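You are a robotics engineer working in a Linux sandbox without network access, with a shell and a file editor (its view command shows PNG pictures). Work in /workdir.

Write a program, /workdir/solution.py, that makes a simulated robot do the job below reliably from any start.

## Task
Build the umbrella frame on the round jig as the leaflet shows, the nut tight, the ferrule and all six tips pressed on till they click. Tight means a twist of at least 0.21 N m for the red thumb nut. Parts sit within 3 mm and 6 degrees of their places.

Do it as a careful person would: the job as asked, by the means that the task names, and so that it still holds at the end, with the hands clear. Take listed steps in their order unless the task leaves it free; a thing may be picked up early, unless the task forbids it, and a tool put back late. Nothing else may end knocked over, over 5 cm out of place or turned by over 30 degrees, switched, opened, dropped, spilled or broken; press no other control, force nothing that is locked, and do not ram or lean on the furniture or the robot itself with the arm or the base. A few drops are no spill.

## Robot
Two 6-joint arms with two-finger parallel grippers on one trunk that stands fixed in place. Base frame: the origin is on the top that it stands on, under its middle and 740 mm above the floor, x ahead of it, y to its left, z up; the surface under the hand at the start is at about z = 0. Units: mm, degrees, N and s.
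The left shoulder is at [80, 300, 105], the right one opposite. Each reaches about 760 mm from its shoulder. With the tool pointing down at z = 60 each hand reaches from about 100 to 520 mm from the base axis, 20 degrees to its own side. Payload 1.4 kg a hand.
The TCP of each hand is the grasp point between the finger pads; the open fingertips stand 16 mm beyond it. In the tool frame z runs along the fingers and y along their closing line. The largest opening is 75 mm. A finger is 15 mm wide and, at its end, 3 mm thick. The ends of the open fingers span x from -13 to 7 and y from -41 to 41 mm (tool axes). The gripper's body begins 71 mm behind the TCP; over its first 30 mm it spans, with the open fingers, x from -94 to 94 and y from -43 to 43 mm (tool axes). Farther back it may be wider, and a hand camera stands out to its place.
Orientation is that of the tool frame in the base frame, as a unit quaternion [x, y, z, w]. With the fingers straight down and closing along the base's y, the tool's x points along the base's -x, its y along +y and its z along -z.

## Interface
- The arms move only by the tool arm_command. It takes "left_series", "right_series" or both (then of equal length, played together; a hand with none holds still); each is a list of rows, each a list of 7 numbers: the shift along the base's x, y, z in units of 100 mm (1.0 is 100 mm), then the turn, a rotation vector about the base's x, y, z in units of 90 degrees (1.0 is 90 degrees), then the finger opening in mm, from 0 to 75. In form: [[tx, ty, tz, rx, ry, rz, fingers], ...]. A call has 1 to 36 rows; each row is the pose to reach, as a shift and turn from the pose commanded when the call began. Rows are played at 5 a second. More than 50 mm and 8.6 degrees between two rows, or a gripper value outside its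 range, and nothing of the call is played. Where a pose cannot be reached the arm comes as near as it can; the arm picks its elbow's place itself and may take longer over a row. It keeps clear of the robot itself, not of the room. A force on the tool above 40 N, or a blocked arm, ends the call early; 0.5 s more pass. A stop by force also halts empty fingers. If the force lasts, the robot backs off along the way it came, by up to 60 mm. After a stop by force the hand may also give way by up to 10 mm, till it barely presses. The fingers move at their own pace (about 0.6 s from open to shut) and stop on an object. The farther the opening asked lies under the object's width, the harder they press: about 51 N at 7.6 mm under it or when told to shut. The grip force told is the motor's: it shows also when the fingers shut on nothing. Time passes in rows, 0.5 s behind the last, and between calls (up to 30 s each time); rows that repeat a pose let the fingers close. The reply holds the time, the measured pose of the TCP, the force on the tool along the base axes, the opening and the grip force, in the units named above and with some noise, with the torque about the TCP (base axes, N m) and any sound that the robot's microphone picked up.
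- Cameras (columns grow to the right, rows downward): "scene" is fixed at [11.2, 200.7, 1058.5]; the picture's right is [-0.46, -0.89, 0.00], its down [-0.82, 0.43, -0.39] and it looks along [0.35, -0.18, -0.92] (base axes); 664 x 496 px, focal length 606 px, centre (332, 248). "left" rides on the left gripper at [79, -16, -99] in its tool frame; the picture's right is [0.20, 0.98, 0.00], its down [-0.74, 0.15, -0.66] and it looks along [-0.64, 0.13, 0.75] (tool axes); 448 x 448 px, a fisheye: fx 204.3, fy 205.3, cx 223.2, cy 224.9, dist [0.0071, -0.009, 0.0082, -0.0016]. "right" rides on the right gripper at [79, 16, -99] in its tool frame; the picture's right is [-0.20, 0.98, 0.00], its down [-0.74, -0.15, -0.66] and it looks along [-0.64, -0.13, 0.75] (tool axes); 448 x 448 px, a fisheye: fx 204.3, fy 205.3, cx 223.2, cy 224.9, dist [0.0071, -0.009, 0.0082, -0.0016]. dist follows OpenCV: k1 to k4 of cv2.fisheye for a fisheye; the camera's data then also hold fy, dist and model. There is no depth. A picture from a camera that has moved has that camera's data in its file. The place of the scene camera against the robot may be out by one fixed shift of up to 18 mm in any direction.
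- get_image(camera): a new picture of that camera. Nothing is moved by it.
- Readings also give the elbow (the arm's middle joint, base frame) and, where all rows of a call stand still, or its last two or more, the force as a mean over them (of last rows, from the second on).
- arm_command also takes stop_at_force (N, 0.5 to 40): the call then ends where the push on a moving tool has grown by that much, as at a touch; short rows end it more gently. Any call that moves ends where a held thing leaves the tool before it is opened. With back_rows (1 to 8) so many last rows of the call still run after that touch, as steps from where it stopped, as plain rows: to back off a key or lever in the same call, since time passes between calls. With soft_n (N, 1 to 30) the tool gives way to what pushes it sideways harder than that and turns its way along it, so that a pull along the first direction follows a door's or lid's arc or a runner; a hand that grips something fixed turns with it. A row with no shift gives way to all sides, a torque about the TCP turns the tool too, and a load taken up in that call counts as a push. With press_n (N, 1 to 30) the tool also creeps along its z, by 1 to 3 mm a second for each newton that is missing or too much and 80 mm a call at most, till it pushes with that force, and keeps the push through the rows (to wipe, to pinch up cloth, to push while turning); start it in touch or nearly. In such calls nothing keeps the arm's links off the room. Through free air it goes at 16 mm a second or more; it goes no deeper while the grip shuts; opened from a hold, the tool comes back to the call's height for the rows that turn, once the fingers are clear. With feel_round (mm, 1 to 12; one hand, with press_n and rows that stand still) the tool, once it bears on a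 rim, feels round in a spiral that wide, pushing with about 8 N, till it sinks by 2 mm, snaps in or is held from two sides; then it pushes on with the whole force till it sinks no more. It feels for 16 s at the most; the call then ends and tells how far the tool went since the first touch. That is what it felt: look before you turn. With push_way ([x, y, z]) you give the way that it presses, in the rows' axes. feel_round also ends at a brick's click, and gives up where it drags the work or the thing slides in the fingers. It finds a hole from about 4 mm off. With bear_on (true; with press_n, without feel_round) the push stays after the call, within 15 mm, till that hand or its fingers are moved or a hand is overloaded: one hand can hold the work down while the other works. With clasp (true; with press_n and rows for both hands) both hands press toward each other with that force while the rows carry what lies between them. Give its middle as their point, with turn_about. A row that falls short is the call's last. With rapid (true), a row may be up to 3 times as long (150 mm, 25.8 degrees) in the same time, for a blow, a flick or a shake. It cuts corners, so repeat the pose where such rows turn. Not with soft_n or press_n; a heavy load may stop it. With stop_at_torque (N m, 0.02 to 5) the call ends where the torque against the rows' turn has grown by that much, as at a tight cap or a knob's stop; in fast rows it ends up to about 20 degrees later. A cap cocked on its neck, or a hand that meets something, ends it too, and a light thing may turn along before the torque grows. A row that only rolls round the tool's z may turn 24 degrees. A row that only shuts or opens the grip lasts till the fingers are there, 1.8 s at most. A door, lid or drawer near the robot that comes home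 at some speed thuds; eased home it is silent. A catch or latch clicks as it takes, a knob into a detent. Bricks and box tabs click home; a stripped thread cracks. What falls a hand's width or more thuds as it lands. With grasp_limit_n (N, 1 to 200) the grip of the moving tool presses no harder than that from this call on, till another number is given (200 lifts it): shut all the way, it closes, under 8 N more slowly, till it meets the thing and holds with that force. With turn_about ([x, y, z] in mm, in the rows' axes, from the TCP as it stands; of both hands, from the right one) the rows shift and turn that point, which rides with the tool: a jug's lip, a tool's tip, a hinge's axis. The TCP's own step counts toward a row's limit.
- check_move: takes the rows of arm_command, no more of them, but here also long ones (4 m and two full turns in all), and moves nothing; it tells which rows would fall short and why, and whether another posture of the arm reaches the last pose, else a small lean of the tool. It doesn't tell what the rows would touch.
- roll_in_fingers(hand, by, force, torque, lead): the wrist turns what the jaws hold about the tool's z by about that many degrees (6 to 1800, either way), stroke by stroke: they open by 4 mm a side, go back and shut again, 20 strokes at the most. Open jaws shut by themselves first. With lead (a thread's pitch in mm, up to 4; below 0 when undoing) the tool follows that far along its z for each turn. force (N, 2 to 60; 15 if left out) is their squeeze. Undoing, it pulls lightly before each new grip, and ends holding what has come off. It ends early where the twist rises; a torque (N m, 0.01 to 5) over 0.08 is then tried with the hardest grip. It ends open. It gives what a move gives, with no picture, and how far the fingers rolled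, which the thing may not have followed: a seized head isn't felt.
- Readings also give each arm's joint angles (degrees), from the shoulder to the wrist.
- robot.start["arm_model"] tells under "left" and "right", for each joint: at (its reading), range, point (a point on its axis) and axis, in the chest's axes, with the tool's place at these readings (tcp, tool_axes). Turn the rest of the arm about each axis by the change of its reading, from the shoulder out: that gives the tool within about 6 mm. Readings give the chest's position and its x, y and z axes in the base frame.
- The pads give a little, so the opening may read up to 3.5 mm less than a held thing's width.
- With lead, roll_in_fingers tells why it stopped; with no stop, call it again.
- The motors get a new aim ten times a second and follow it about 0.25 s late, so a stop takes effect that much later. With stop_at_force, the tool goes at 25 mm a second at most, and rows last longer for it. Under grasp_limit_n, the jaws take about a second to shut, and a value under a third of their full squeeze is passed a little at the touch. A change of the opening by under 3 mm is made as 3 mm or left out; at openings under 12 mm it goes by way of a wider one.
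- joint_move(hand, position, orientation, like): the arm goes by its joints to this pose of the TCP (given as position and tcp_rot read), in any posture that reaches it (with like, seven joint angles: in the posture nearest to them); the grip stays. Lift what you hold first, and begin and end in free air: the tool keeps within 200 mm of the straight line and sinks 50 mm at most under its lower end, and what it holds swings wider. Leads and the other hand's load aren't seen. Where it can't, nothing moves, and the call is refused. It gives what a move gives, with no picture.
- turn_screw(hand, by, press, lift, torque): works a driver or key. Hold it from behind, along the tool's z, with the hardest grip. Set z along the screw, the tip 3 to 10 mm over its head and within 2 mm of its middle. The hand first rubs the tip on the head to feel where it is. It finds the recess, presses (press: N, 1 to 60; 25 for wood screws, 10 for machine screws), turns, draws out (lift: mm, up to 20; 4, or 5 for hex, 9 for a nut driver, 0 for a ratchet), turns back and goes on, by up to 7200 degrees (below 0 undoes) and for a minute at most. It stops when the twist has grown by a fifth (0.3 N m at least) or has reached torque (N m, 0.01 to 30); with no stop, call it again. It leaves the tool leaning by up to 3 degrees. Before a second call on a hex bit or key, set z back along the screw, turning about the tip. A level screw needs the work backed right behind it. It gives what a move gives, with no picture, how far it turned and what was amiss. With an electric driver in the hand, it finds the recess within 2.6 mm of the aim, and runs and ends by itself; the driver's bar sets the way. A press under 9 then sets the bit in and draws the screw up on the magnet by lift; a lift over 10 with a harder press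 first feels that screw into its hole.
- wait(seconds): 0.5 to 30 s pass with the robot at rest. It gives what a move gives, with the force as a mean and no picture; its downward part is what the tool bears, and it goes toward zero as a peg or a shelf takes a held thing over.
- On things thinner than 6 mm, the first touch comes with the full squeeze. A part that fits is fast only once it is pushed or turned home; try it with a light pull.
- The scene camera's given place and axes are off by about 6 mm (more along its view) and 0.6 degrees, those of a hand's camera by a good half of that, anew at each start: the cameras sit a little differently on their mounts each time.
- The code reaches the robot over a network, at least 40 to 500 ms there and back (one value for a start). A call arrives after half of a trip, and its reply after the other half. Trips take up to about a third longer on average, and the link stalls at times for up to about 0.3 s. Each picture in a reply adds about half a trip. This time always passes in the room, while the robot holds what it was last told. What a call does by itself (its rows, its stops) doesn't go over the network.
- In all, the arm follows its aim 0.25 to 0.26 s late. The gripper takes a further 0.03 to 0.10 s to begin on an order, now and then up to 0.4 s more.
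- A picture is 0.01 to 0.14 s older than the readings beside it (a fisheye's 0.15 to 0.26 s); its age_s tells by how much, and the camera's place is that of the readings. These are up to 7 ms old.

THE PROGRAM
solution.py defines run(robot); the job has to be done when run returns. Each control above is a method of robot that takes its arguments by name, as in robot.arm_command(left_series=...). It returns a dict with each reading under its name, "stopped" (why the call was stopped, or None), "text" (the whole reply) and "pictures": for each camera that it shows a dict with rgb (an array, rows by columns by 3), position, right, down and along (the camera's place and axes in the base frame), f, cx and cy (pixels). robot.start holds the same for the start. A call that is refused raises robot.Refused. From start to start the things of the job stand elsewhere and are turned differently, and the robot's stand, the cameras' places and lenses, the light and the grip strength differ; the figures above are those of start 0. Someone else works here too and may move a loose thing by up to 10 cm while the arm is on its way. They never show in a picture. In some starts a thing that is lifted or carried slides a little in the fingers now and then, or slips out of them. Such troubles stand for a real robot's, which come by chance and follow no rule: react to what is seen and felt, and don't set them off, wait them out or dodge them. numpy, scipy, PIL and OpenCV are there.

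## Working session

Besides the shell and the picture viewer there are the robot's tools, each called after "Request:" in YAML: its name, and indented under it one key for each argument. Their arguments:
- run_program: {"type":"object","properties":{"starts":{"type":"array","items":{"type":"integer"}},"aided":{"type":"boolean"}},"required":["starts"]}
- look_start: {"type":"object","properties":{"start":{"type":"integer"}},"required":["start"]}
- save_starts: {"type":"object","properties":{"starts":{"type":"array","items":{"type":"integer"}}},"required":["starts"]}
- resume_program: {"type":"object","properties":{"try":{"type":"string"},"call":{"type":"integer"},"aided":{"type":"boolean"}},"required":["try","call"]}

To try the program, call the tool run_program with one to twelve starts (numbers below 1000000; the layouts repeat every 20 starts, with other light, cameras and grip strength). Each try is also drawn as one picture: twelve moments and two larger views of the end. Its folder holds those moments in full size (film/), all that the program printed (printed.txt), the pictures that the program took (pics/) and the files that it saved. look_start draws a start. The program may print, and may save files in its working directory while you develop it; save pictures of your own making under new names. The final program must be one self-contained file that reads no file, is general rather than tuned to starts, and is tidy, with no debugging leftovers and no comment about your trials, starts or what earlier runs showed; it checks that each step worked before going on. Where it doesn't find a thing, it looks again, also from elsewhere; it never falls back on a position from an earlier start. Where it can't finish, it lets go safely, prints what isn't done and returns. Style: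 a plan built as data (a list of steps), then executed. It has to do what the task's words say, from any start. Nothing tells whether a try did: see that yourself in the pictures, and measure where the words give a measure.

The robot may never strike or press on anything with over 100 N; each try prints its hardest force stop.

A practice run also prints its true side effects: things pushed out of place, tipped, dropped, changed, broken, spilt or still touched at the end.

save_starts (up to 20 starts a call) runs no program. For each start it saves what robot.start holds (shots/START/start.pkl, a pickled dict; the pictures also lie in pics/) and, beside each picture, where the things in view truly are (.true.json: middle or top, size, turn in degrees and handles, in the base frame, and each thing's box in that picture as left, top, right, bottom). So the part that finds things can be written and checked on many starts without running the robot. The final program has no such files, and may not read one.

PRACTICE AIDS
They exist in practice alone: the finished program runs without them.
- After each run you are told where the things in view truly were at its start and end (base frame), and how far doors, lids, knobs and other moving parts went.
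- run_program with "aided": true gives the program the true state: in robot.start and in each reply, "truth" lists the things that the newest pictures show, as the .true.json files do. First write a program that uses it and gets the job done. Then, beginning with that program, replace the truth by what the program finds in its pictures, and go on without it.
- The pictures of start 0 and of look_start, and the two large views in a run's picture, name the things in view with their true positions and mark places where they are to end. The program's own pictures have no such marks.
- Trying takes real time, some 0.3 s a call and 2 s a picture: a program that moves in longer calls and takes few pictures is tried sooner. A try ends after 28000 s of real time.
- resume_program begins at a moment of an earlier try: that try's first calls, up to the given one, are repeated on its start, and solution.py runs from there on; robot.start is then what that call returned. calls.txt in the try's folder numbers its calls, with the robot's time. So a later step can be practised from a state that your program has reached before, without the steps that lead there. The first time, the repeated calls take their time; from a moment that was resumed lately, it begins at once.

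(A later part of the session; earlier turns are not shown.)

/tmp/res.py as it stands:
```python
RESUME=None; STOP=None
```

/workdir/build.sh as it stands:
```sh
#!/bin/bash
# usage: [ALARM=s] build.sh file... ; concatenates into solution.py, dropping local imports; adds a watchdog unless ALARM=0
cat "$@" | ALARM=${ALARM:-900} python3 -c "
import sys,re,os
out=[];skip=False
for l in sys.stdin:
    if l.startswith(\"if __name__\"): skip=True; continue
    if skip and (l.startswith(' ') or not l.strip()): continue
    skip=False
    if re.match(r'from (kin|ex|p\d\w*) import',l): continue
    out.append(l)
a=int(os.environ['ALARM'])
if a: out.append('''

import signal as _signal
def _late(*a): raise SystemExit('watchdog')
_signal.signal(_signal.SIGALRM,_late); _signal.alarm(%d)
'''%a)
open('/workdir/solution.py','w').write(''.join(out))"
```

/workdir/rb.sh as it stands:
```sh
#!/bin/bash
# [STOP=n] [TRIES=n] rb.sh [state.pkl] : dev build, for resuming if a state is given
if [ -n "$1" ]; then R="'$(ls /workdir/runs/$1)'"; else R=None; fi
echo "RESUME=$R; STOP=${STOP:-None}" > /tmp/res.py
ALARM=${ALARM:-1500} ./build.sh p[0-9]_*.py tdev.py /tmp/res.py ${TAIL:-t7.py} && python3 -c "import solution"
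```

```bash
cd /workdir; cat p7_work.py | sed -n 1,380p
```

```text
from p6_plan import *


# ---------------------------------------------------------------- taking and setting down

IN_HAND = (1.0, 0.3, 1.5, 0.5, 2.0, 0.5)
PLAY = {SHAFT: (0.2, 0.2, 0.2, 0.3, 0.3, 1.5), CROWN: (0.2, 0.2, 0.3, 0.3, 0.3, 1.5), RIB: (0.6, 0.4, 0.4, 0.8, 0.6, 1.2)}


def feel_for_top(arm, T, height):
    """Touches the top that should lie `height` below the fingers at pose T. Returns how much higher it is."""
    for depth in height + np.array([3, 5, 7]):
        arm.glide(shift(z=-depth) @ T, mm=3)
        if (arm.hand.pose - arm.aim())[2, 3] > 1.5:
            break
    return (arm.hand.pose - T)[2, 3] + height


def take(cell, carry):
    arm, part, kind, source = carry.arm, carry.part, carry.part.kind, carry.source
    park(cell.other(arm))
    way, hold = pose(source.way), carry.take_turn @ carry.hold
    arm.opening, cell.focus = source.width + SPARE_OPENING, part.middle()
    arm.travel(arm.backward(way @ part.pose @ hold))
    before = part.pose
    match = fit_on_top(part, arm.picture(), cell.bodies, (3, 3, min(part.radius / 15, 2), 0.3, 0.3, 3))
    say('take',kind.name,arm.name,CALLS[0],'match %.2f'%match,motion(inverse(before)@part.pose).round(1))
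    if match < 0.5:
        raise Setback(f"the {kind.name} is not where it was seen")
    arm.retreat = [shift(z=8) @ way @ part.pose @ hold]
    arm.settle(shift(z=9) @ part.pose @ hold, Z, 1.2)
    if kind.rails:
        dz=feel_for_top(arm, part.pose @ hold, kind.rails + SPARE_HEIGHT); say('  top %.1f'%dz,arm.reading('ft_force'))
        part.pose = shift(z=dz) @ part.pose
    for lift in (0, 1, 2) if kind.rails else [0]:
        if kind.rails:
            arm.settle(shift(z=4 + lift) @ part.pose @ hold, Z, 1.0)
        arm.glide(shift(z=lift) @ part.pose @ hold, mm=3)
        miss = place(inverse(arm.hand.pose) @ part.pose, kind.holds[0]) - place(inverse(carry.hold), kind.holds[0])
        arm.grip(0)
        say('  miss',miss.round(1),'width',arm.width,'F',arm.reading('ft_force'))
        if arm.holds(kind) and arm.width < source.width + (5 if source.rough else 2):
            break
        arm.grip(source.width + SPARE_OPENING)
    else:
        raise Setback(f"the grip on the {kind.name} failed")
    cell.bodies.remove(part)
    arm.load, part.parent = part, arm.hand
    arm.carry = carry._replace(berth=Berth(kind, part.pose, None, source.way), put_turn=carry.take_turn)
    part.pose = part.expected = pose(miss * [1, 0, 1]) @ inverse(carry.hold)
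    arm.withdraw()


def let_go(cell, arm, T, base):
    """Leaves the held part at pose T in the base's frame."""
    part = arm.load
    arm.load, part.parent, part.pose, part.expected = None, base, T, T
    arm.grip(max(part.kind.width, arm.width) + SPARE_OPENING)
    cell.bodies.append(part)


SLIDES = [shift(z=np.arange(0, 23, 2)), combine(shift([-6, -3, 3, 6]), shift(z=np.arange(-6, 16, 3))),
          combine(shift(z=[0, 4, 8]), spin(Y, [-30, -20, -12, -6, 6, 12, 20, 30]))]
NEARBY = shift(*np.transpose(list(itertools.product((0, -7, 7), repeat=3))))
SWINGS = shift(-15.5) @ spin(Z, np.arange(-4.5, 4.6, 1.5)) @ shift(15.5)


def pivot_in_hand(arm):
    """Hangs the held part, as last known, from a frame between the pads whose z is the way that it would slide."""
    up = arm.hand.pose[2]
    pads = shift(z=10) @ spin(Y, np.degrees(np.arctan2(-up[0], -up[2])))
    arm.load.parent, arm.load.pose = Frame(pads, arm.hand), inverse(pads) @ arm.load.expected
    return arm.load.parent


def sights_of(cell, pictures, bodies, load=None):
    others = [*cell.bodies, load] if load else cell.bodies
    return [Sight(picture, body, [*picture.robot, *others]) for body in bodies for picture in pictures]


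def edge_count(sights):
    return sum(len(sight.points) for sight in sights)


def joint_match(sights):
    return np.average([sight.match for sight in sights], weights=[len(sight.points) + 1 for sight in sights])


def fits_from(starts, frame, sights, free):
    """Fits anew from each of these poses of one frame. Yields with the frames as fitted, and then puts them back."""
    before = {other: other.pose for other in free}
    for start in starts:
        frame.pose = start
        fit(sights, free, (4, 3, 2), 0.5)
        yield
        for other in free:
            other.pose = before[other]


def swing_of(rib):
    """How far the rib's end is from the middle line of its fork."""
    return place(inverse(rib.expected) @ rib.pose, 133 * X)[1]


def fit_swing(rib, sights, free):
    """A rib may lie aside in its fork: of the fits from several swings, it keeps the one that finds the most edges."""
    tries = [(sum(len(sight.points) * (sight.match - 0.4) for sight in sights) - 1.5 * abs(swing_of(rib)),
              [frame.pose for frame in free]) for _ in fits_from(rib.expected @ SWINGS, rib, sights, free)]
    for frame, T in zip(free, max(tries, key=lambda entry: entry[0])[1]):
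        frame.pose = T
    fit(sights, free, (2, 1.5), 0.5)


def find_in_hand(cell, arm, pictures, cameras):
    """Tells whether the held part has slid in the fingers, and notes where it is now."""
    part, pivot, tries = arm.load, pivot_in_hand(arm), []
    sights = sights_of(cell, pictures, [part], part)
    for slides in SLIDES:
        for _ in fits_from(pivot.expected @ slides, pivot, sights, {pivot: IN_HAND, **cameras}):
            moved = length(motion(inverse(pivot.expected) @ pivot.pose) * [2, 1, 1, 0.5, 0.5, 0.5])
            tries.append((joint_match(sights) - 0.004 * moved, moved, pivot.pose @ part.pose))
        match, moved, T = max(tries, key=lambda entry: entry[0])
        if match > 0.72:
            break
    slid = moved > 2 and match > max(tries[0][0] + 0.05, 0.5)
    if slid:
        say('  SLID',motion(shift(z=-10)@T@inverse(part.expected)@shift(z=10)).round(1),'%.2f %.2f'%(tries[0][0],match))
        part.parent, part.pose, part.expected = arm.hand, T, T
    return slid


def register(sights, frame):
    """Fits one frame; where that matches poorly, from places around its expected one, too.
    Returns False if the picture shows enough to tell that it does not match at all."""
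    fit(sights, {frame: pose_spread(2.5, 0.5)}, (7, 4, 2))
    if edge_count(sights) < 30:
        return True
    tries = [(joint_match(sights) + 0.08, frame.pose)]
    for start in frame.expected @ NEARBY:
        if tries[-1][0] < 0.78:
            frame.pose = start
            fit(sights, {frame: pose_spread(5, 1)}, (10, 7, 4, 2))
            tries.append((joint_match(sights), frame.pose))
    match, frame.pose = max(tries, key=lambda entry: entry[0])
    if len(tries) > 1: say('  register',CALLS[0],len(tries),'%.2f -> %.2f'%(tries[0][0]-0.08,match),motion(inverse(frame.expected)@frame.pose).round(1))
    return match > 0.6


def split_work(base):
    """The rib, if any, among the parts from `base` down to the jig, and the steady ones that bear it."""
    work = base.chain()
    ribs = [body for body in work[:-1] if body.kind is RIB]
    return (ribs[0], work[work.index(ribs[0]) + 1:]) if ribs else (None, work)


def find_work(cell, pictures, base, load=None):
    """Measures where the jig and the parts up to `base` are in the pictures' view of the room."""
    rib, steady = split_work(base)
    for body in base.chain()[:-1]:
        body.pose = body.expected
    register(sights_of(cell, pictures, steady, load), cell.jig)
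    if rib:
        sights = sights_of(cell, pictures, [rib], load)
        fit_swing(rib, sights, {rib: PLAY[RIB]})
        if edge_count(sights) < 25 or joint_match(sights) < 0.55:
            rib.pose = rib.expected


def find_witness(cell, pictures, base, load):
    """Measures from where the second picture was taken. Returns how uncertain that still is, if it matches."""
    camera, steady = pictures[1].parent, split_work(base)[1]
    if not register(sights_of(cell, pictures[1:], [load, *steady], load), camera):
        return {}
    known = fit(sights_of(cell, pictures, steady, load), {cell.jig: pose_spread(2, 0.4), camera: pose_spread(3, 0.7)}, (4, 2))
    return {camera: known[camera] + np.diag(pose_spread(0.3, 0.05) ** 2)}


def locate(cell, arm, part, spread):
    """Measures a part on the shaft by one hand's camera. Returns how well it matches."""
    pictures = [arm.picture()]
    find_work(cell, pictures, part)
    sights = sights_of(cell, pictures, part.chain())
    fit(sights, {part: spread, part.parent: PLAY[SHAFT], cell.jig: pose_spread(2, 0.4)}, (6, 4, 2, 1.5), 0.5)
    return sights[0].match


def watch(cell, arm, base=None, witness=None):
    """Measures the held part and the work that it goes on, by the hand's own camera and by the witness's."""
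    part, work = arm.load, base.chain() if base else []
    pictures = [eye.picture() for eye in (arm, witness) if eye]
    if base:
        find_work(cell, pictures[:1], base, part)
    cameras = find_witness(cell, pictures, base, part) if witness else {}
    if find_in_hand(cell, arm, pictures[:1 + len(cameras)], cameras) and witness:
        cameras = find_witness(cell, pictures, base, part)
    del pictures[1 + len(cameras):]
    free = {pivot_in_hand(arm): IN_HAND, **{camera: pose_spread(3, 0.7) for camera in cameras},
            **{body: PLAY[body.kind] if body.parent else pose_spread(2, 0.4) for body in work}}
    of_part, of_base, of_rest = (sights_of(cell, pictures, bodies, part) for bodies in ([part], work[:1], work[1:]))
    if cameras and base is split_work(base)[0]:
        fit_swing(base, of_part + of_base + of_rest, free)
    else:
        fit(of_part + of_base + of_rest, free, (4, 3, 2, 1.5), 0.5)
    part.hang(arm.hand)
    if cameras and joint_match([of_part[1], of_base[1]]) > 0.7:
        witness.bias = inverse(witness.forward(witness.joints())) @ witness.hand.pose
    for p in pictures: p.scene=[(b.shape,b.world()) for b in [part,*work]+[b for b in cell.bodies if b not in work]]; p.n=1+len(work)
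    if joint_match(of_part) < 0.45:
        raise Setback(f"the {part.kind.name} does not show in the hand")
    if edge_count(of_base) > 30 and max(sight.match for sight in of_base) < 0.35:
        raise Setback(f"what the {part.kind.name} goes on is out of its place")
    return [sight.match for sight in of_part + of_base + of_rest]


def set_down(cell, carry):
    """Sets the held part on the table. One that was taken in a rough grip is looked for afterwards."""
    arm, berth, part = carry.arm, carry.berth, carry.part
    goal = berth.pose @ carry.put_turn
    arm.travel(arm.backward(pose(berth.way) @ goal @ inverse(part.pose)))
    if not carry.source.rough:
        watch(cell, arm)
    arm.retreat = [pose(berth.way + 8 * Z) @ goal @ inverse(part.pose)]
    arm.settle(shift(z=9) @ goal @ inverse(part.pose), Z, 1.5)
    arm.glide(shift(z=-1) @ goal @ inverse(part.pose), mm=3)
    say('  set down',motion(inverse(goal)@part.world()).round(1),arm.reading('ft_force'))
    let_go(cell, arm, goal, None)
    arm.withdraw()
    if carry.source.rough:
        pictures = look(cell, part.middle(), 170)
        cell.bodies.remove(part)
        take_stock(cell, pictures, [part.middle()])


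# ---------------------------------------------------------------- mounting

class Fitting:
    """A held part on its way into its seat. Distances count outward from the seat, along its z."""

    def __init__(self, cell, carry, base, step):
        self.cell, self.arm, self.part, self.turn = cell, carry.arm, carry.arm.load, carry.put_turn
        self.base, self.step, self.witness = base, step, None

    def seat(self):
        return self.base.world() @ self.step.seat

    def way(self):
        return self.seat()[:3, 2]

    def tool(self, distance, aside=(0, 0)):
        return self.seat() @ shift(*aside, distance) @ self.turn @ inverse(self.part.pose)

    def offset(self):
        return motion(inverse(self.seat()) @ self.part.world() @ inverse(self.turn))

    def advance(self, mm, pace=2.0):
        self.arm.retreat = [pose((self.step.clear + 22 - self.offset()[2]) * self.way()) @ self.arm.aim()]
        self.arm.glide(pose(-mm * self.way()) @ self.arm.aim(), mm=pace)

    def watch(self):
        matches = watch(self.cell, self.arm, self.base, self.witness)
        say('  watch',CALLS[0],' '.join('%d'%(m*100) for m in matches),(self.offset()-[0,0,self.step.mouth,0,0,0]).round(1),'inhand',motion(self.part.pose@inverse(self.part.expected))[[0,1,2,4]].round(1),true_note(self))

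    def post_witness(self):
        """Brings the other hand's camera to where it best adds to what the hand's own camera will show."""
        cell, arm, step = self.cell, self.arm, self.step
        other = cell.other(arm)
        far, near = (arm.backward(self.tool(distance)) for distance in (step.mouth, 0))
        pushing = near + arm.strain(near, self.seat()[:3, 3], -step.force * self.way()) * np.array([[0], [0.7], [1.4]])
        arm.claims = [far, *pushing]
        hand = Body(arm.hand.shape, self.tool(step.mouth + 4))
        part = Part(self.part.kind, hand.pose @ self.part.pose)

        def sight(eye, tool, body):
            blockers = [hand, part, Body(eye.hand.shape, tool), *cell.bodies, *(arm.limbs() if eye is other else ())]
            return Sight(eye.lens.copy(tool @ eye.mount, None), body, blockers)

        def doubt(tool):
            """What would stay unknown of both parts' places; a view counts less if it has little of the jig to go by."""
            spread = sum(np.trace(np.linalg.inv(known[body] + sight(other, tool, body).information())) for body in known)
            return spread * (1 + 2 * np.exp(-sight(other, tool, cell.jig).select({}) / 60))

        known = {body: sight(arm, hand.pose, body).information() + np.eye(3) for body in (part, self.base)}
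        postures = (q for q in clear_ones(cell, other, side_views(other, place(self.seat(), step.mouth * Z)), 12)
                    if all(length(q - bad) > 30 for bad in other.shunned))
        doubts = [(doubt(other.forward(q)), k, q) for k, q in enumerate(itertools.islice(postures, 80))]
        arm.claims = []
        if doubts:
            say('  witness',len(doubts),'%.2f -> %.2f'%(np.trace(np.linalg.inv(known[part]))**.5,min(doubts)[0]**.5),min(doubts)[1],min(doubts)[2].round(),((other.forward(min(doubts)[2])@other.mount)[:3,3]-place(self.seat(),step.mouth*Z)).round())
            other.travel(min(doubts)[2])
            self.witness = other

    def line_up(self, aside=(0, 0)):
        for _ in range(3):
            self.arm.settle(self.tool(self.step.mouth + 4, aside), self.way(), 1.5)
            self.watch()
            miss = length(self.offset()[:2] - aside)
            if miss < 2:
                break
        if miss > 0.7:
            self.arm.settle(self.tool(self.step.mouth + 4, aside), self.way(), 0.7)

    def come_near(self):
        arm, step = self.arm, self.step
        arm.travel(arm.backward(self.tool(step.clear + 22)))
        self.post_witness()
        arm.retreat = [arm.aim()]
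        arm.approach(self.tool(step.clear + 14), self.way())
        say('  first tilt %.0f'%angle_between(arm.aim()[:3,2],-Z),arm.goal.round())
        self.watch()
        if step.clear > step.mouth:
            arm.approach(self.tool(step.clear + 5), self.way())
            self.advance(step.clear - step.mouth - 8, 6)

    def entries(self, depth=4.0):
        """Leads the part into the mouth time after time, and yields whenever it has gone in that deep."""
        for aside in [(0, 0)] * 4 + [(1, 0), (-1, 0), (0, 1), (0, -1)]:
            self.line_up(aside)
            self.advance(self.offset()[2] - self.step.mouth + 8)
            say('  enter',(self.offset()-[0,0,self.step.mouth,0,0,0]).round(1),self.arm.reading('ft_force'),self.cell.sounds)
            self.watch()
            if self.offset()[2] < self.step.mouth - depth:
                yield
        raise Setback(f"the {self.part.kind.name} does not go on")


def slide_home(fitting):
    next(fitting.entries())
    for _ in range(3):
        fitting.advance(fitting.offset()[2] + 1.5, 4)
        say('  home',fitting.offset().round(1),fitting.arm.reading('ft_force'),fitting.cell.sounds)
        if fitting.offset()[2] < 1.5:
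            return 0
    raise Setback(f"the {fitting.part.kind.name} does not slide home")


def set_on_thread(fitting):
    next(fitting.entries())
    for _ in range(4):
        before = fitting.offset()[2]
        fitting.advance(4)
        say('  nut',fitting.offset().round(1),fitting.arm.reading('ft_force'),fitting.cell.sounds)
        if before - fitting.offset()[2] < 1.5:
            break
    fitting.watch()
    return fitting.offset()[2]


def set_on(fitting):
    next(fitting.entries())
    fitting.advance(fitting.offset()[2])
    return 2.5


def push(arm, point, way, usual):
    """Pushes along the way, harder and harder, till the part snaps home. Past the usual force the hand rocks,
    to free a part that jams. It gives up where the part is held back from the first, or by nothing at all."""
    start, sounds = arm.aim(), arm.cell.sounds
    across = np.linalg.svd([way])[2][1:]
    sounds.clear()

    def gone():
        return (arm.hand.pose - start)[:3, 3] @ way

    def unstrained():
        return arm.backward(pose(np.clip(gone(), 0, 16) * way) @ start)

    for force in np.arange(4, arm.strength(arm.goal, point, way) + 3, 2):
        rocking = 3 * np.r_[across, -across] if force > usual else []
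        q = unstrained()
        rows = arm.rows_through([q + arm.strain(q, point, force * way + aside) for aside in [*rocking, 0]], 15, 2)
        stop = arm.play(np.r_[rows, rows[-1:]])
        d=(arm.hand.pose-start)[:3,3]; F=np.array(arm.reading('ft_force'))
        say(' ',force,CALLS[0],'%.1f %.1f %.1f'%(d@way,length(d-d@way*way),length(turn_vector(inverse(start)@arm.hand.pose))),(arm.goal-arm.joints()).round(0),'F %.1f %.1f'%(-F@way,length(F-F@way*way)),sounds,stop or '')
        if "snap" in sounds or stop or gone() > 4 + force or (force > 7 and gone() < -0.7):
            break
    arm.play(arm.rows_through([arm.backward(pose(-2 * way) @ arm.forward(unstrained()))], 20, 4))
    return "snap" in sounds


def press_on(fitting):
```

```bash
cd /workdir; cat p7_work.py | sed -n 381,720p
```

```text
    for _ in fitting.entries(1.8):
        if push(fitting.arm, place(fitting.part.world(), fitting.part.kind.holds[0]), -fitting.way(), fitting.step.force + 2):
            return 0


class Press(collections.namedtuple("Press", "name part force")):
    """Grips a part that has been set on, from above, and pushes it down till it clicks."""

    def run(self, cell):
        part = cell.placed[self.part]
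        berth = Berth(part.kind, part.world(), part.kind.turns, 30 * Z, self.force)
        holds = np.array([shift(z=16) @ pinch(tilt, 7) for tilt in range(-12, 43, 3)])
        arm, tool = best_tool(cell, berth, holds, [body for body in cell.bodies if body is not part])
        say('press',self.part,arm.name,arm.backward(tool).round(),arm.strength(arm.backward(tool),berth.pose[:3,3],-Z))
        park(cell.other(arm))
        arm.opening, hold = part.kind.width + SPARE_OPENING, inverse(part.world()) @ tool
        arm.travel(arm.backward(pose(berth.way) @ tool))
        match = locate(cell, arm, part, (0.3, 0.3, 1.5, 1, 1, 0.01))
        say('  seen',match,motion(inverse(tool)@part.world()@hold).round(1))
        if match < 0.45:
            raise Setback(f"the {self.part} does not show in its place")
        arm.retreat = [arm.aim()]
        arm.settle(shift(z=5) @ part.world() @ hold, Z, 0.8)
        arm.glide(part.world() @ hold, mm=2)
        arm.grip(0)
        if not (arm.holds(part.kind) and push(arm, place(part.world(), 16 * Z), -Z, self.force)):
            raise Setback(f"the {self.part} did not click")
        cell.done.add(self.name)
        part.pose = part.expected = part.expected @ shift(z=-2.5)
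        arm.grip(part.kind.width + SPARE_OPENING)
        arm.withdraw()


def mounted_ribs(cell):
    return [part for part in cell.placed.values() if part.parent and part.kind is RIB]


def swings(cell, pictures):
    """How far aside each rib lies, of those that the pictures show; one that has its tip on is judged by that."""
    found = {}
    for rib in mounted_ribs(cell):
        find_work(cell, pictures, rib)
        of_rib = sights_of(cell, pictures, [rib])
        of_tip = sights_of(cell, pictures, [body for body in cell.bodies if body.parent is rib])
        fit_swing(rib, of_rib + of_tip, {rib: PLAY[RIB]})
        if edge_count(of_tip or of_rib) > 25 and joint_match(of_rib + of_tip) > 0.6:
            found[rib] = swing_of(rib)
        rib.pose = rib.expected
    say('  swings',CALLS[0],[round(float(found[r]),1) if r in found else None for r in mounted_ribs(cell)])
    return found


class Straighten(collections.namedtuple("Straighten", "name within")):
    """Brings ribs that lie aside back to the middle of their forks, by pinching them there."""

    def run(self, cell):
        found = {}
        for turn in (None, -50, 50) * 12:
            unknown = [rib for rib in mounted_ribs(cell) if rib not in found]
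            if unknown:
                spot = place(unknown[0].world(), (80 if found else 0) * X)
                found.update(swings(cell, look(cell, spot, 220, elevation=80, turn=turn)))
                continue
            rib = max(found, key=lambda rib: abs(found[rib]))
            if abs(found.pop(rib)) < self.within:
                return
            self.pinch(cell, rib)
        raise Setback("the ribs do not stay in the middle of their forks")

    @staticmethod
    def pinch(cell, rib):
        berth = Berth(RIB, rib.world(), np.eye(4)[None], 25 * Z)
        holds = combine(shift([104, 64, 48]), spin(Z, [0, 180]), np.array([pinch(tilt, 4) for tilt in range(-42, 73, 6)]))
        arm, tool = best_tool(cell, berth, holds, [body for body in cell.bodies if body is not rib])
        park(cell.other(arm))
        arm.opening, hold = RIB.width + SPARE_OPENING + 4, inverse(rib.world()) @ tool
        arm.travel(arm.backward(pose(berth.way) @ tool))
        arm.retreat = [arm.aim()]
        arm.approach(shift(z=18) @ tool, Z)
        find_work(cell, [arm.picture()], rib.parent)
        arm.settle(rib.world() @ hold, Z, 0.7)
        arm.grip(RIB.width - 2)
        arm.grip(RIB.width + SPARE_OPENING)
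        arm.withdraw()


def longest_stroke(cell, arm, hold, poses, bodies):
    """The longest clear turn of the hand round the nut at these poses, clockwise from above: its first and last heading."""
    yaws, costs = np.arange(0, -360, -5.0), np.zeros(72)
    for T in poses:
        berth = Berth(NUT, T, None, 6 * Z)
        q, cost = berth.postures(arm, T @ spin(Z, yaws) @ hold)
        costs[np.isinf(cost) | (arm.slack(q).min(0) < 8)] = np.inf
        if np.isfinite(costs).any():
            costs[np.isfinite(costs)] += berth.crowding(cell, arm, q[:, np.isfinite(costs)], bodies)
    runs = [list(run) for clear, run in itertools.groupby(range(144), lambda i: costs[i % 72] < 1.5) if clear]
    run = max(runs, key=len, default=[0])
    return -5.0 * run[0], -5.0 * run[-1]


def nut_height(cell, arm, nut):
    """Measures how high the nut is on the shaft."""
    if locate(cell, arm, nut, (0.2, 0.2, 2, 0.3, 0.3, 0.01)) < 0.45:
        raise Setback("the nut does not show on the shaft")
    nut.pose = nut.expected = shift(z=nut.pose[2, 3])
    return nut.pose[2, 3]


def untwist(cell, arm, nut):
    """Tightening drags the frame round within its play in the jig; this turns it back gently by the nut."""
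    arm.grip(0)
    for _ in range(5):
        twist = np.degrees(np.median([*swings(cell, [arm.picture()]).values()] or 0) / 148)
        if twist > -0.3:
            break
        rows = arm.rows_along([nut.world() @ spin(Z, -twist) @ inverse(nut.world()) @ arm.aim()], degrees=1)
        stop = arm.play(np.r_[rows, rows[-1:]], stop_at_torque=0.15)
        say('  untwist %.1f'%twist,arm.reading('moment'),stop)
        if stop or abs(arm.reading("moment")[2]) > 0.2:
            break
    arm.grip(NUT.width + SPARE_OPENING)


class Tighten(collections.namedtuple("Tighten", "name nut height torque")):
    """Turns the nut down, stroke by stroke, till it is at that height on the shaft and twice resists with that torque."""

    def run(self, cell):
        nut, options = cell.placed[self.nut], []
        bodies, low = [body for body in cell.bodies if body is not nut], nut.parent.world() @ shift(z=self.height)
        for arm, tilt in itertools.product(cell.arms, range(0, 49, 6)):
            hold = pose(NUT.holds[0]) @ pinch(tilt, 5.5)
            first, last = longest_stroke(cell, arm, hold, [nut.world(), low], bodies)
            options.append((first - last - tilt / 2, arm, hold, first, last))
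        _, arm, hold, first, last = max(options, key=lambda option: option[0])
        say('  strokes',arm.name,first,last,angle_between(hold[:3,2],-Z))
        if first - last < 30:
            raise Setback("there is no room to turn the nut")

        def tool(yaw):
            return nut.world() @ spin(Z, yaw) @ hold

        def arc(start, end, step):
            return arm.backward(tool(np.linspace(start, end, int(abs(end - start) / step) + 2)[1:]))

        park(cell.other(arm))
        arm.opening, stops = NUT.width + SPARE_OPENING, 0
        arm.travel(arm.backward(shift(z=40) @ tool(first)))
        nut_height(cell, arm, nut)
        arm.retreat = [shift(z=40) @ tool(first)]
        arm.settle(shift(z=12) @ tool(first), Z, 1.2)
        arm.glide(tool(first), mm=3)
        for _ in range(int(5000 / (first - last))):
            gap = nut_height(cell, arm, nut) - self.height
            arm.grip(0)
            if not arm.holds(NUT):
                raise Setback("the grip on the nut failed")
            stop = arm.play(arc(first, last, 3 if gap < 1 else 7)[:36], stop_at_torque=self.torque)
            say('  stroke',CALLS[0],'gap %.2f'%gap,arm.reading('moment'),arm.reading('ft_force'),stop and stop[:18],cell.sounds)
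            stops = stops + 1 if stop and "torque" in stop and gap < 1 else 0
            arm.grip(NUT.width + SPARE_OPENING)
            arm.retreat = [shift(z=40) @ arm.aim()]
            if stops == 2:
                cell.done.add(self.name)
                untwist(cell, arm, nut)
                return arm.withdraw()
            arm.move(arc(first - (first + 20 - heading((inverse(nut.world()) @ arm.aim() @ inverse(hold))[:, 0])) % 360 + 20, first, 7.5))
            arm.retreat = [shift(z=40) @ arm.aim()]
        raise Setback("the nut does not get tight")


def shows_in_place(cell, part, arms):
    """Whether a mounted part shows in its seat, to the cameras of these arms or else from some other side."""
    views = itertools.chain(([arm.picture()] for arm in arms),
                            (look(cell, part.middle(), 190, elevation=55, turn=turn) for turn in (0, -60, 60)))
    for pictures in filter(None, views):
        find_work(cell, pictures, part)
        sights = sights_of(cell, pictures, [part])
        fit(sights, {part: (0.6, 0.6, 1.5, 1, 1, 1.5)}, (4, 3, 2), 0.5)
        say('  after',CALLS[0],'%.2f'%sights[0].match,len(sights[0].points),motion(inverse(part.expected)@part.pose).round(1))
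        part.pose = part.expected
        if joint_match(sights) > 0.55:
            return True
    return False


class Mount(collections.namedtuple("Mount", "name kind base seat mouth clear finish force", defaults=[0])):
    """Mounts a part at `seat` in the frame of an earlier one. It meets its counterpart at the distance
    `mouth` from the seat, and is free of it at the distance `clear`."""

    def berth(self, base):
        seat = base.world() @ self.seat
        return Berth(self.kind, seat, self.kind.turns, (self.clear + 22) * seat[:3, 2], self.force)

    def bring(self, cell):
        base = cell.placed[self.base]
        berth = self.berth(base)
        carry = plan_carry(cell, cell.loose(self.kind), berth)
        if carry.berth is not berth:
            take(cell, carry)
            set_down(cell, carry)
            carry = plan_carry(cell, cell.loose(self.kind), berth, stages=False)
        if np.isinf(carry.cost):
            raise Setback(f"no grip serves for the {self.name}")
        take(cell, carry)
        fitting, arm = Fitting(cell, carry, base, self), carry.arm
        try:
            fitting.come_near()
            gap = self.finish(fitting)
        except Setback:
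            if arm.holds(self.kind) or self.force:
                raise
            gap = 0  # It has slipped out, and may have fallen into its seat.
        cell.placed[self.name], cell.focus = carry.part, arm.hand.pose[:3, 3] * [1, 1, 0]
        let_go(cell, arm, self.seat @ shift(z=gap), base)
        arm.withdraw()
        return arm

    def run(self, cell):
        cell.jig.pose = cell.jig.expected
        arms = [] if self.name in cell.placed else [self.bring(cell)]
        if not shows_in_place(cell, cell.placed[self.name], arms):
            cell.bodies.remove(cell.placed.pop(self.name))
            raise Setback(f"the {self.name} did not stay in its place")
        for arm in arms:
            park(cell.other(arm))


class MakeRoom(collections.namedtuple("MakeRoom", "name coming later")):
    """Moves the parts of the later steps away from where the coming ones would bar the hand from them."""

    def run(self, cell):
        bases = dict(cell.placed)
        for step in self.coming:
            bases[step.name] = Part(step.kind, step.seat, bases[step.base])
        coming = [bases[step.name] for step in self.coming]
        for step in self.later:
            berth = step.berth(bases[step.base])
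            for part in cell.loose(step.kind):
                if take_cost(cell, part, coming) >= max(take_cost(cell, part, []) + 1, 5):
                    carry = plan_carry(cell, [part], berth, direct=False, later=[b for b in coming if b is not bases.get(step.name)])
                    if np.isfinite(carry.cost):
                        take(cell, carry)
                        set_down(cell, carry)


class Survey(collections.namedtuple("Survey", "name")):
    """Looks round, calibrates the arms on the jig and finds all the parts."""

    def run(self, cell):
        if not cell.jig:
            jig, samples = survey(cell)
            refine_calibration(cell, jig, samples)
            behind = jig.pose[:3, 3] + [200, 0, 80]
            overviews = [picture for picture in cell.pictures if picture.inside(picture.project(behind), 60)]
            cell.jig, cell.placed["jig"], jig.expected = jig, jig, jig.pose
            cell.bodies += [jig, find_leaflet(jig, overviews[::len(overviews) // 6 + 1])[1]]
        take_stock(cell, cell.pictures)
        cell.unseen = []


RIBS = [Mount(f"rib {k + 1}", RIB, "crown", spin(Z, 60 * k) @ shift(15.5, 0, 11), 9, 9, slide_home) for k in range(6)]
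TOP = [Mount("cover", COVER, "shaft", shift(z=99), 41, 41, slide_home),
       Mount("washer", WASHER, "shaft", shift(z=107), 33, 33, slide_home),
       Mount("nut", NUT, "shaft", shift(z=115), 25, 25, set_on_thread),
       Mount("ferrule", FERRULE, "shaft", shift(z=128), 12, 12, set_on)]
TIPS = [Mount(f"tip {k + 1}", TIP, f"rib {k + 1}", shift(120) @ spin(Y, 90), 13, 13, press_on, 10) for k in range(6)]
PLAN = [Survey("look round"),
        Mount("shaft", SHAFT, "jig", shift(z=15.2), 25, 25, slide_home),
        Mount("runner", RUNNER, "shaft", shift(z=31), 68, 109, slide_home),
        Mount("spacer", SPACER, "shaft", shift(z=63), 36, 77, slide_home),
        Mount("crown", CROWN, "shaft", shift(z=83), 16, 57, slide_home),
        MakeRoom("room for the ribs", RIBS + TIPS, TOP + TIPS[:1]), *RIBS, *TOP[:3], Tighten("nut tight", "nut", 115, 0.3), TOP[3],
        Press("ferrule home", "ferrule", 22), *TIPS, Straighten("ribs straight", 2.0)]
TRIES = 5


def free_hands(cell):
    """Brings the hands back into free air, empty; a held part is set down where it came from."""
    for arm in cell.arms:
        if arm.load and not arm.holds(arm.load.kind):
            arm.load, cell.focus = None, arm.hand.pose[:3, 3] * [1, 1, 0]
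        if not arm.load and not arm.opening:
            arm.grip(arm.width + SPARE_OPENING)
        arm.withdraw()
    for arm in cell.arms:
        if arm.load:
            park(cell.other(arm))
            set_down(cell, arm.carry)


def recover(cell):
    """After a setback: frees the hands, finds what has gone astray, and has the next try go another way."""
    for arm in cell.arms:
        arm.shunned.append(arm.goal)
    free_hands(cell)
    if cell.focus is not None:
        look_again(cell, cell.focus)


def attempt(cell, step):
    """Carries out a step, in several tries if need be. Returns whether it is done."""
    for again in [False] + [True] * (TRIES - 1):
        try:
            if again:
                recover(cell)
            if step.name not in cell.done:
                step.run(cell)
        except (Setback, ArithmeticError, LookupError, ValueError) as setback:
            print(f"{step.name}: {setback}")
            trouble(cell,step,setback)
        else:
            for arm in cell.arms:
                arm.shunned = []
            finished(cell,step)
            return True
    return step.name in cell.done


def stand_clear(cell):
    for _ in range(TRIES):
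        try:
            free_hands(cell)
            for arm in cell.arms:
                park(arm)
            return
        except Setback as setback:
            print(f"standing clear: {setback}")


def run(robot):
    cell = Cell(robot)
    left = list(itertools.dropwhile(lambda step: attempt(cell, step), PLAN))
    stand_clear(cell)
    print("Not done: " + ", ".join(step.name for step in left) if left else "The umbrella frame is built.")
```

```bash
cd /workdir; ALARM=5400 ./rb.sh; mkdir -p old/d; cp p[0-9]_*.py old/d/; wc solution.py
```

```text
  2421  13833 116868 solution.py
```

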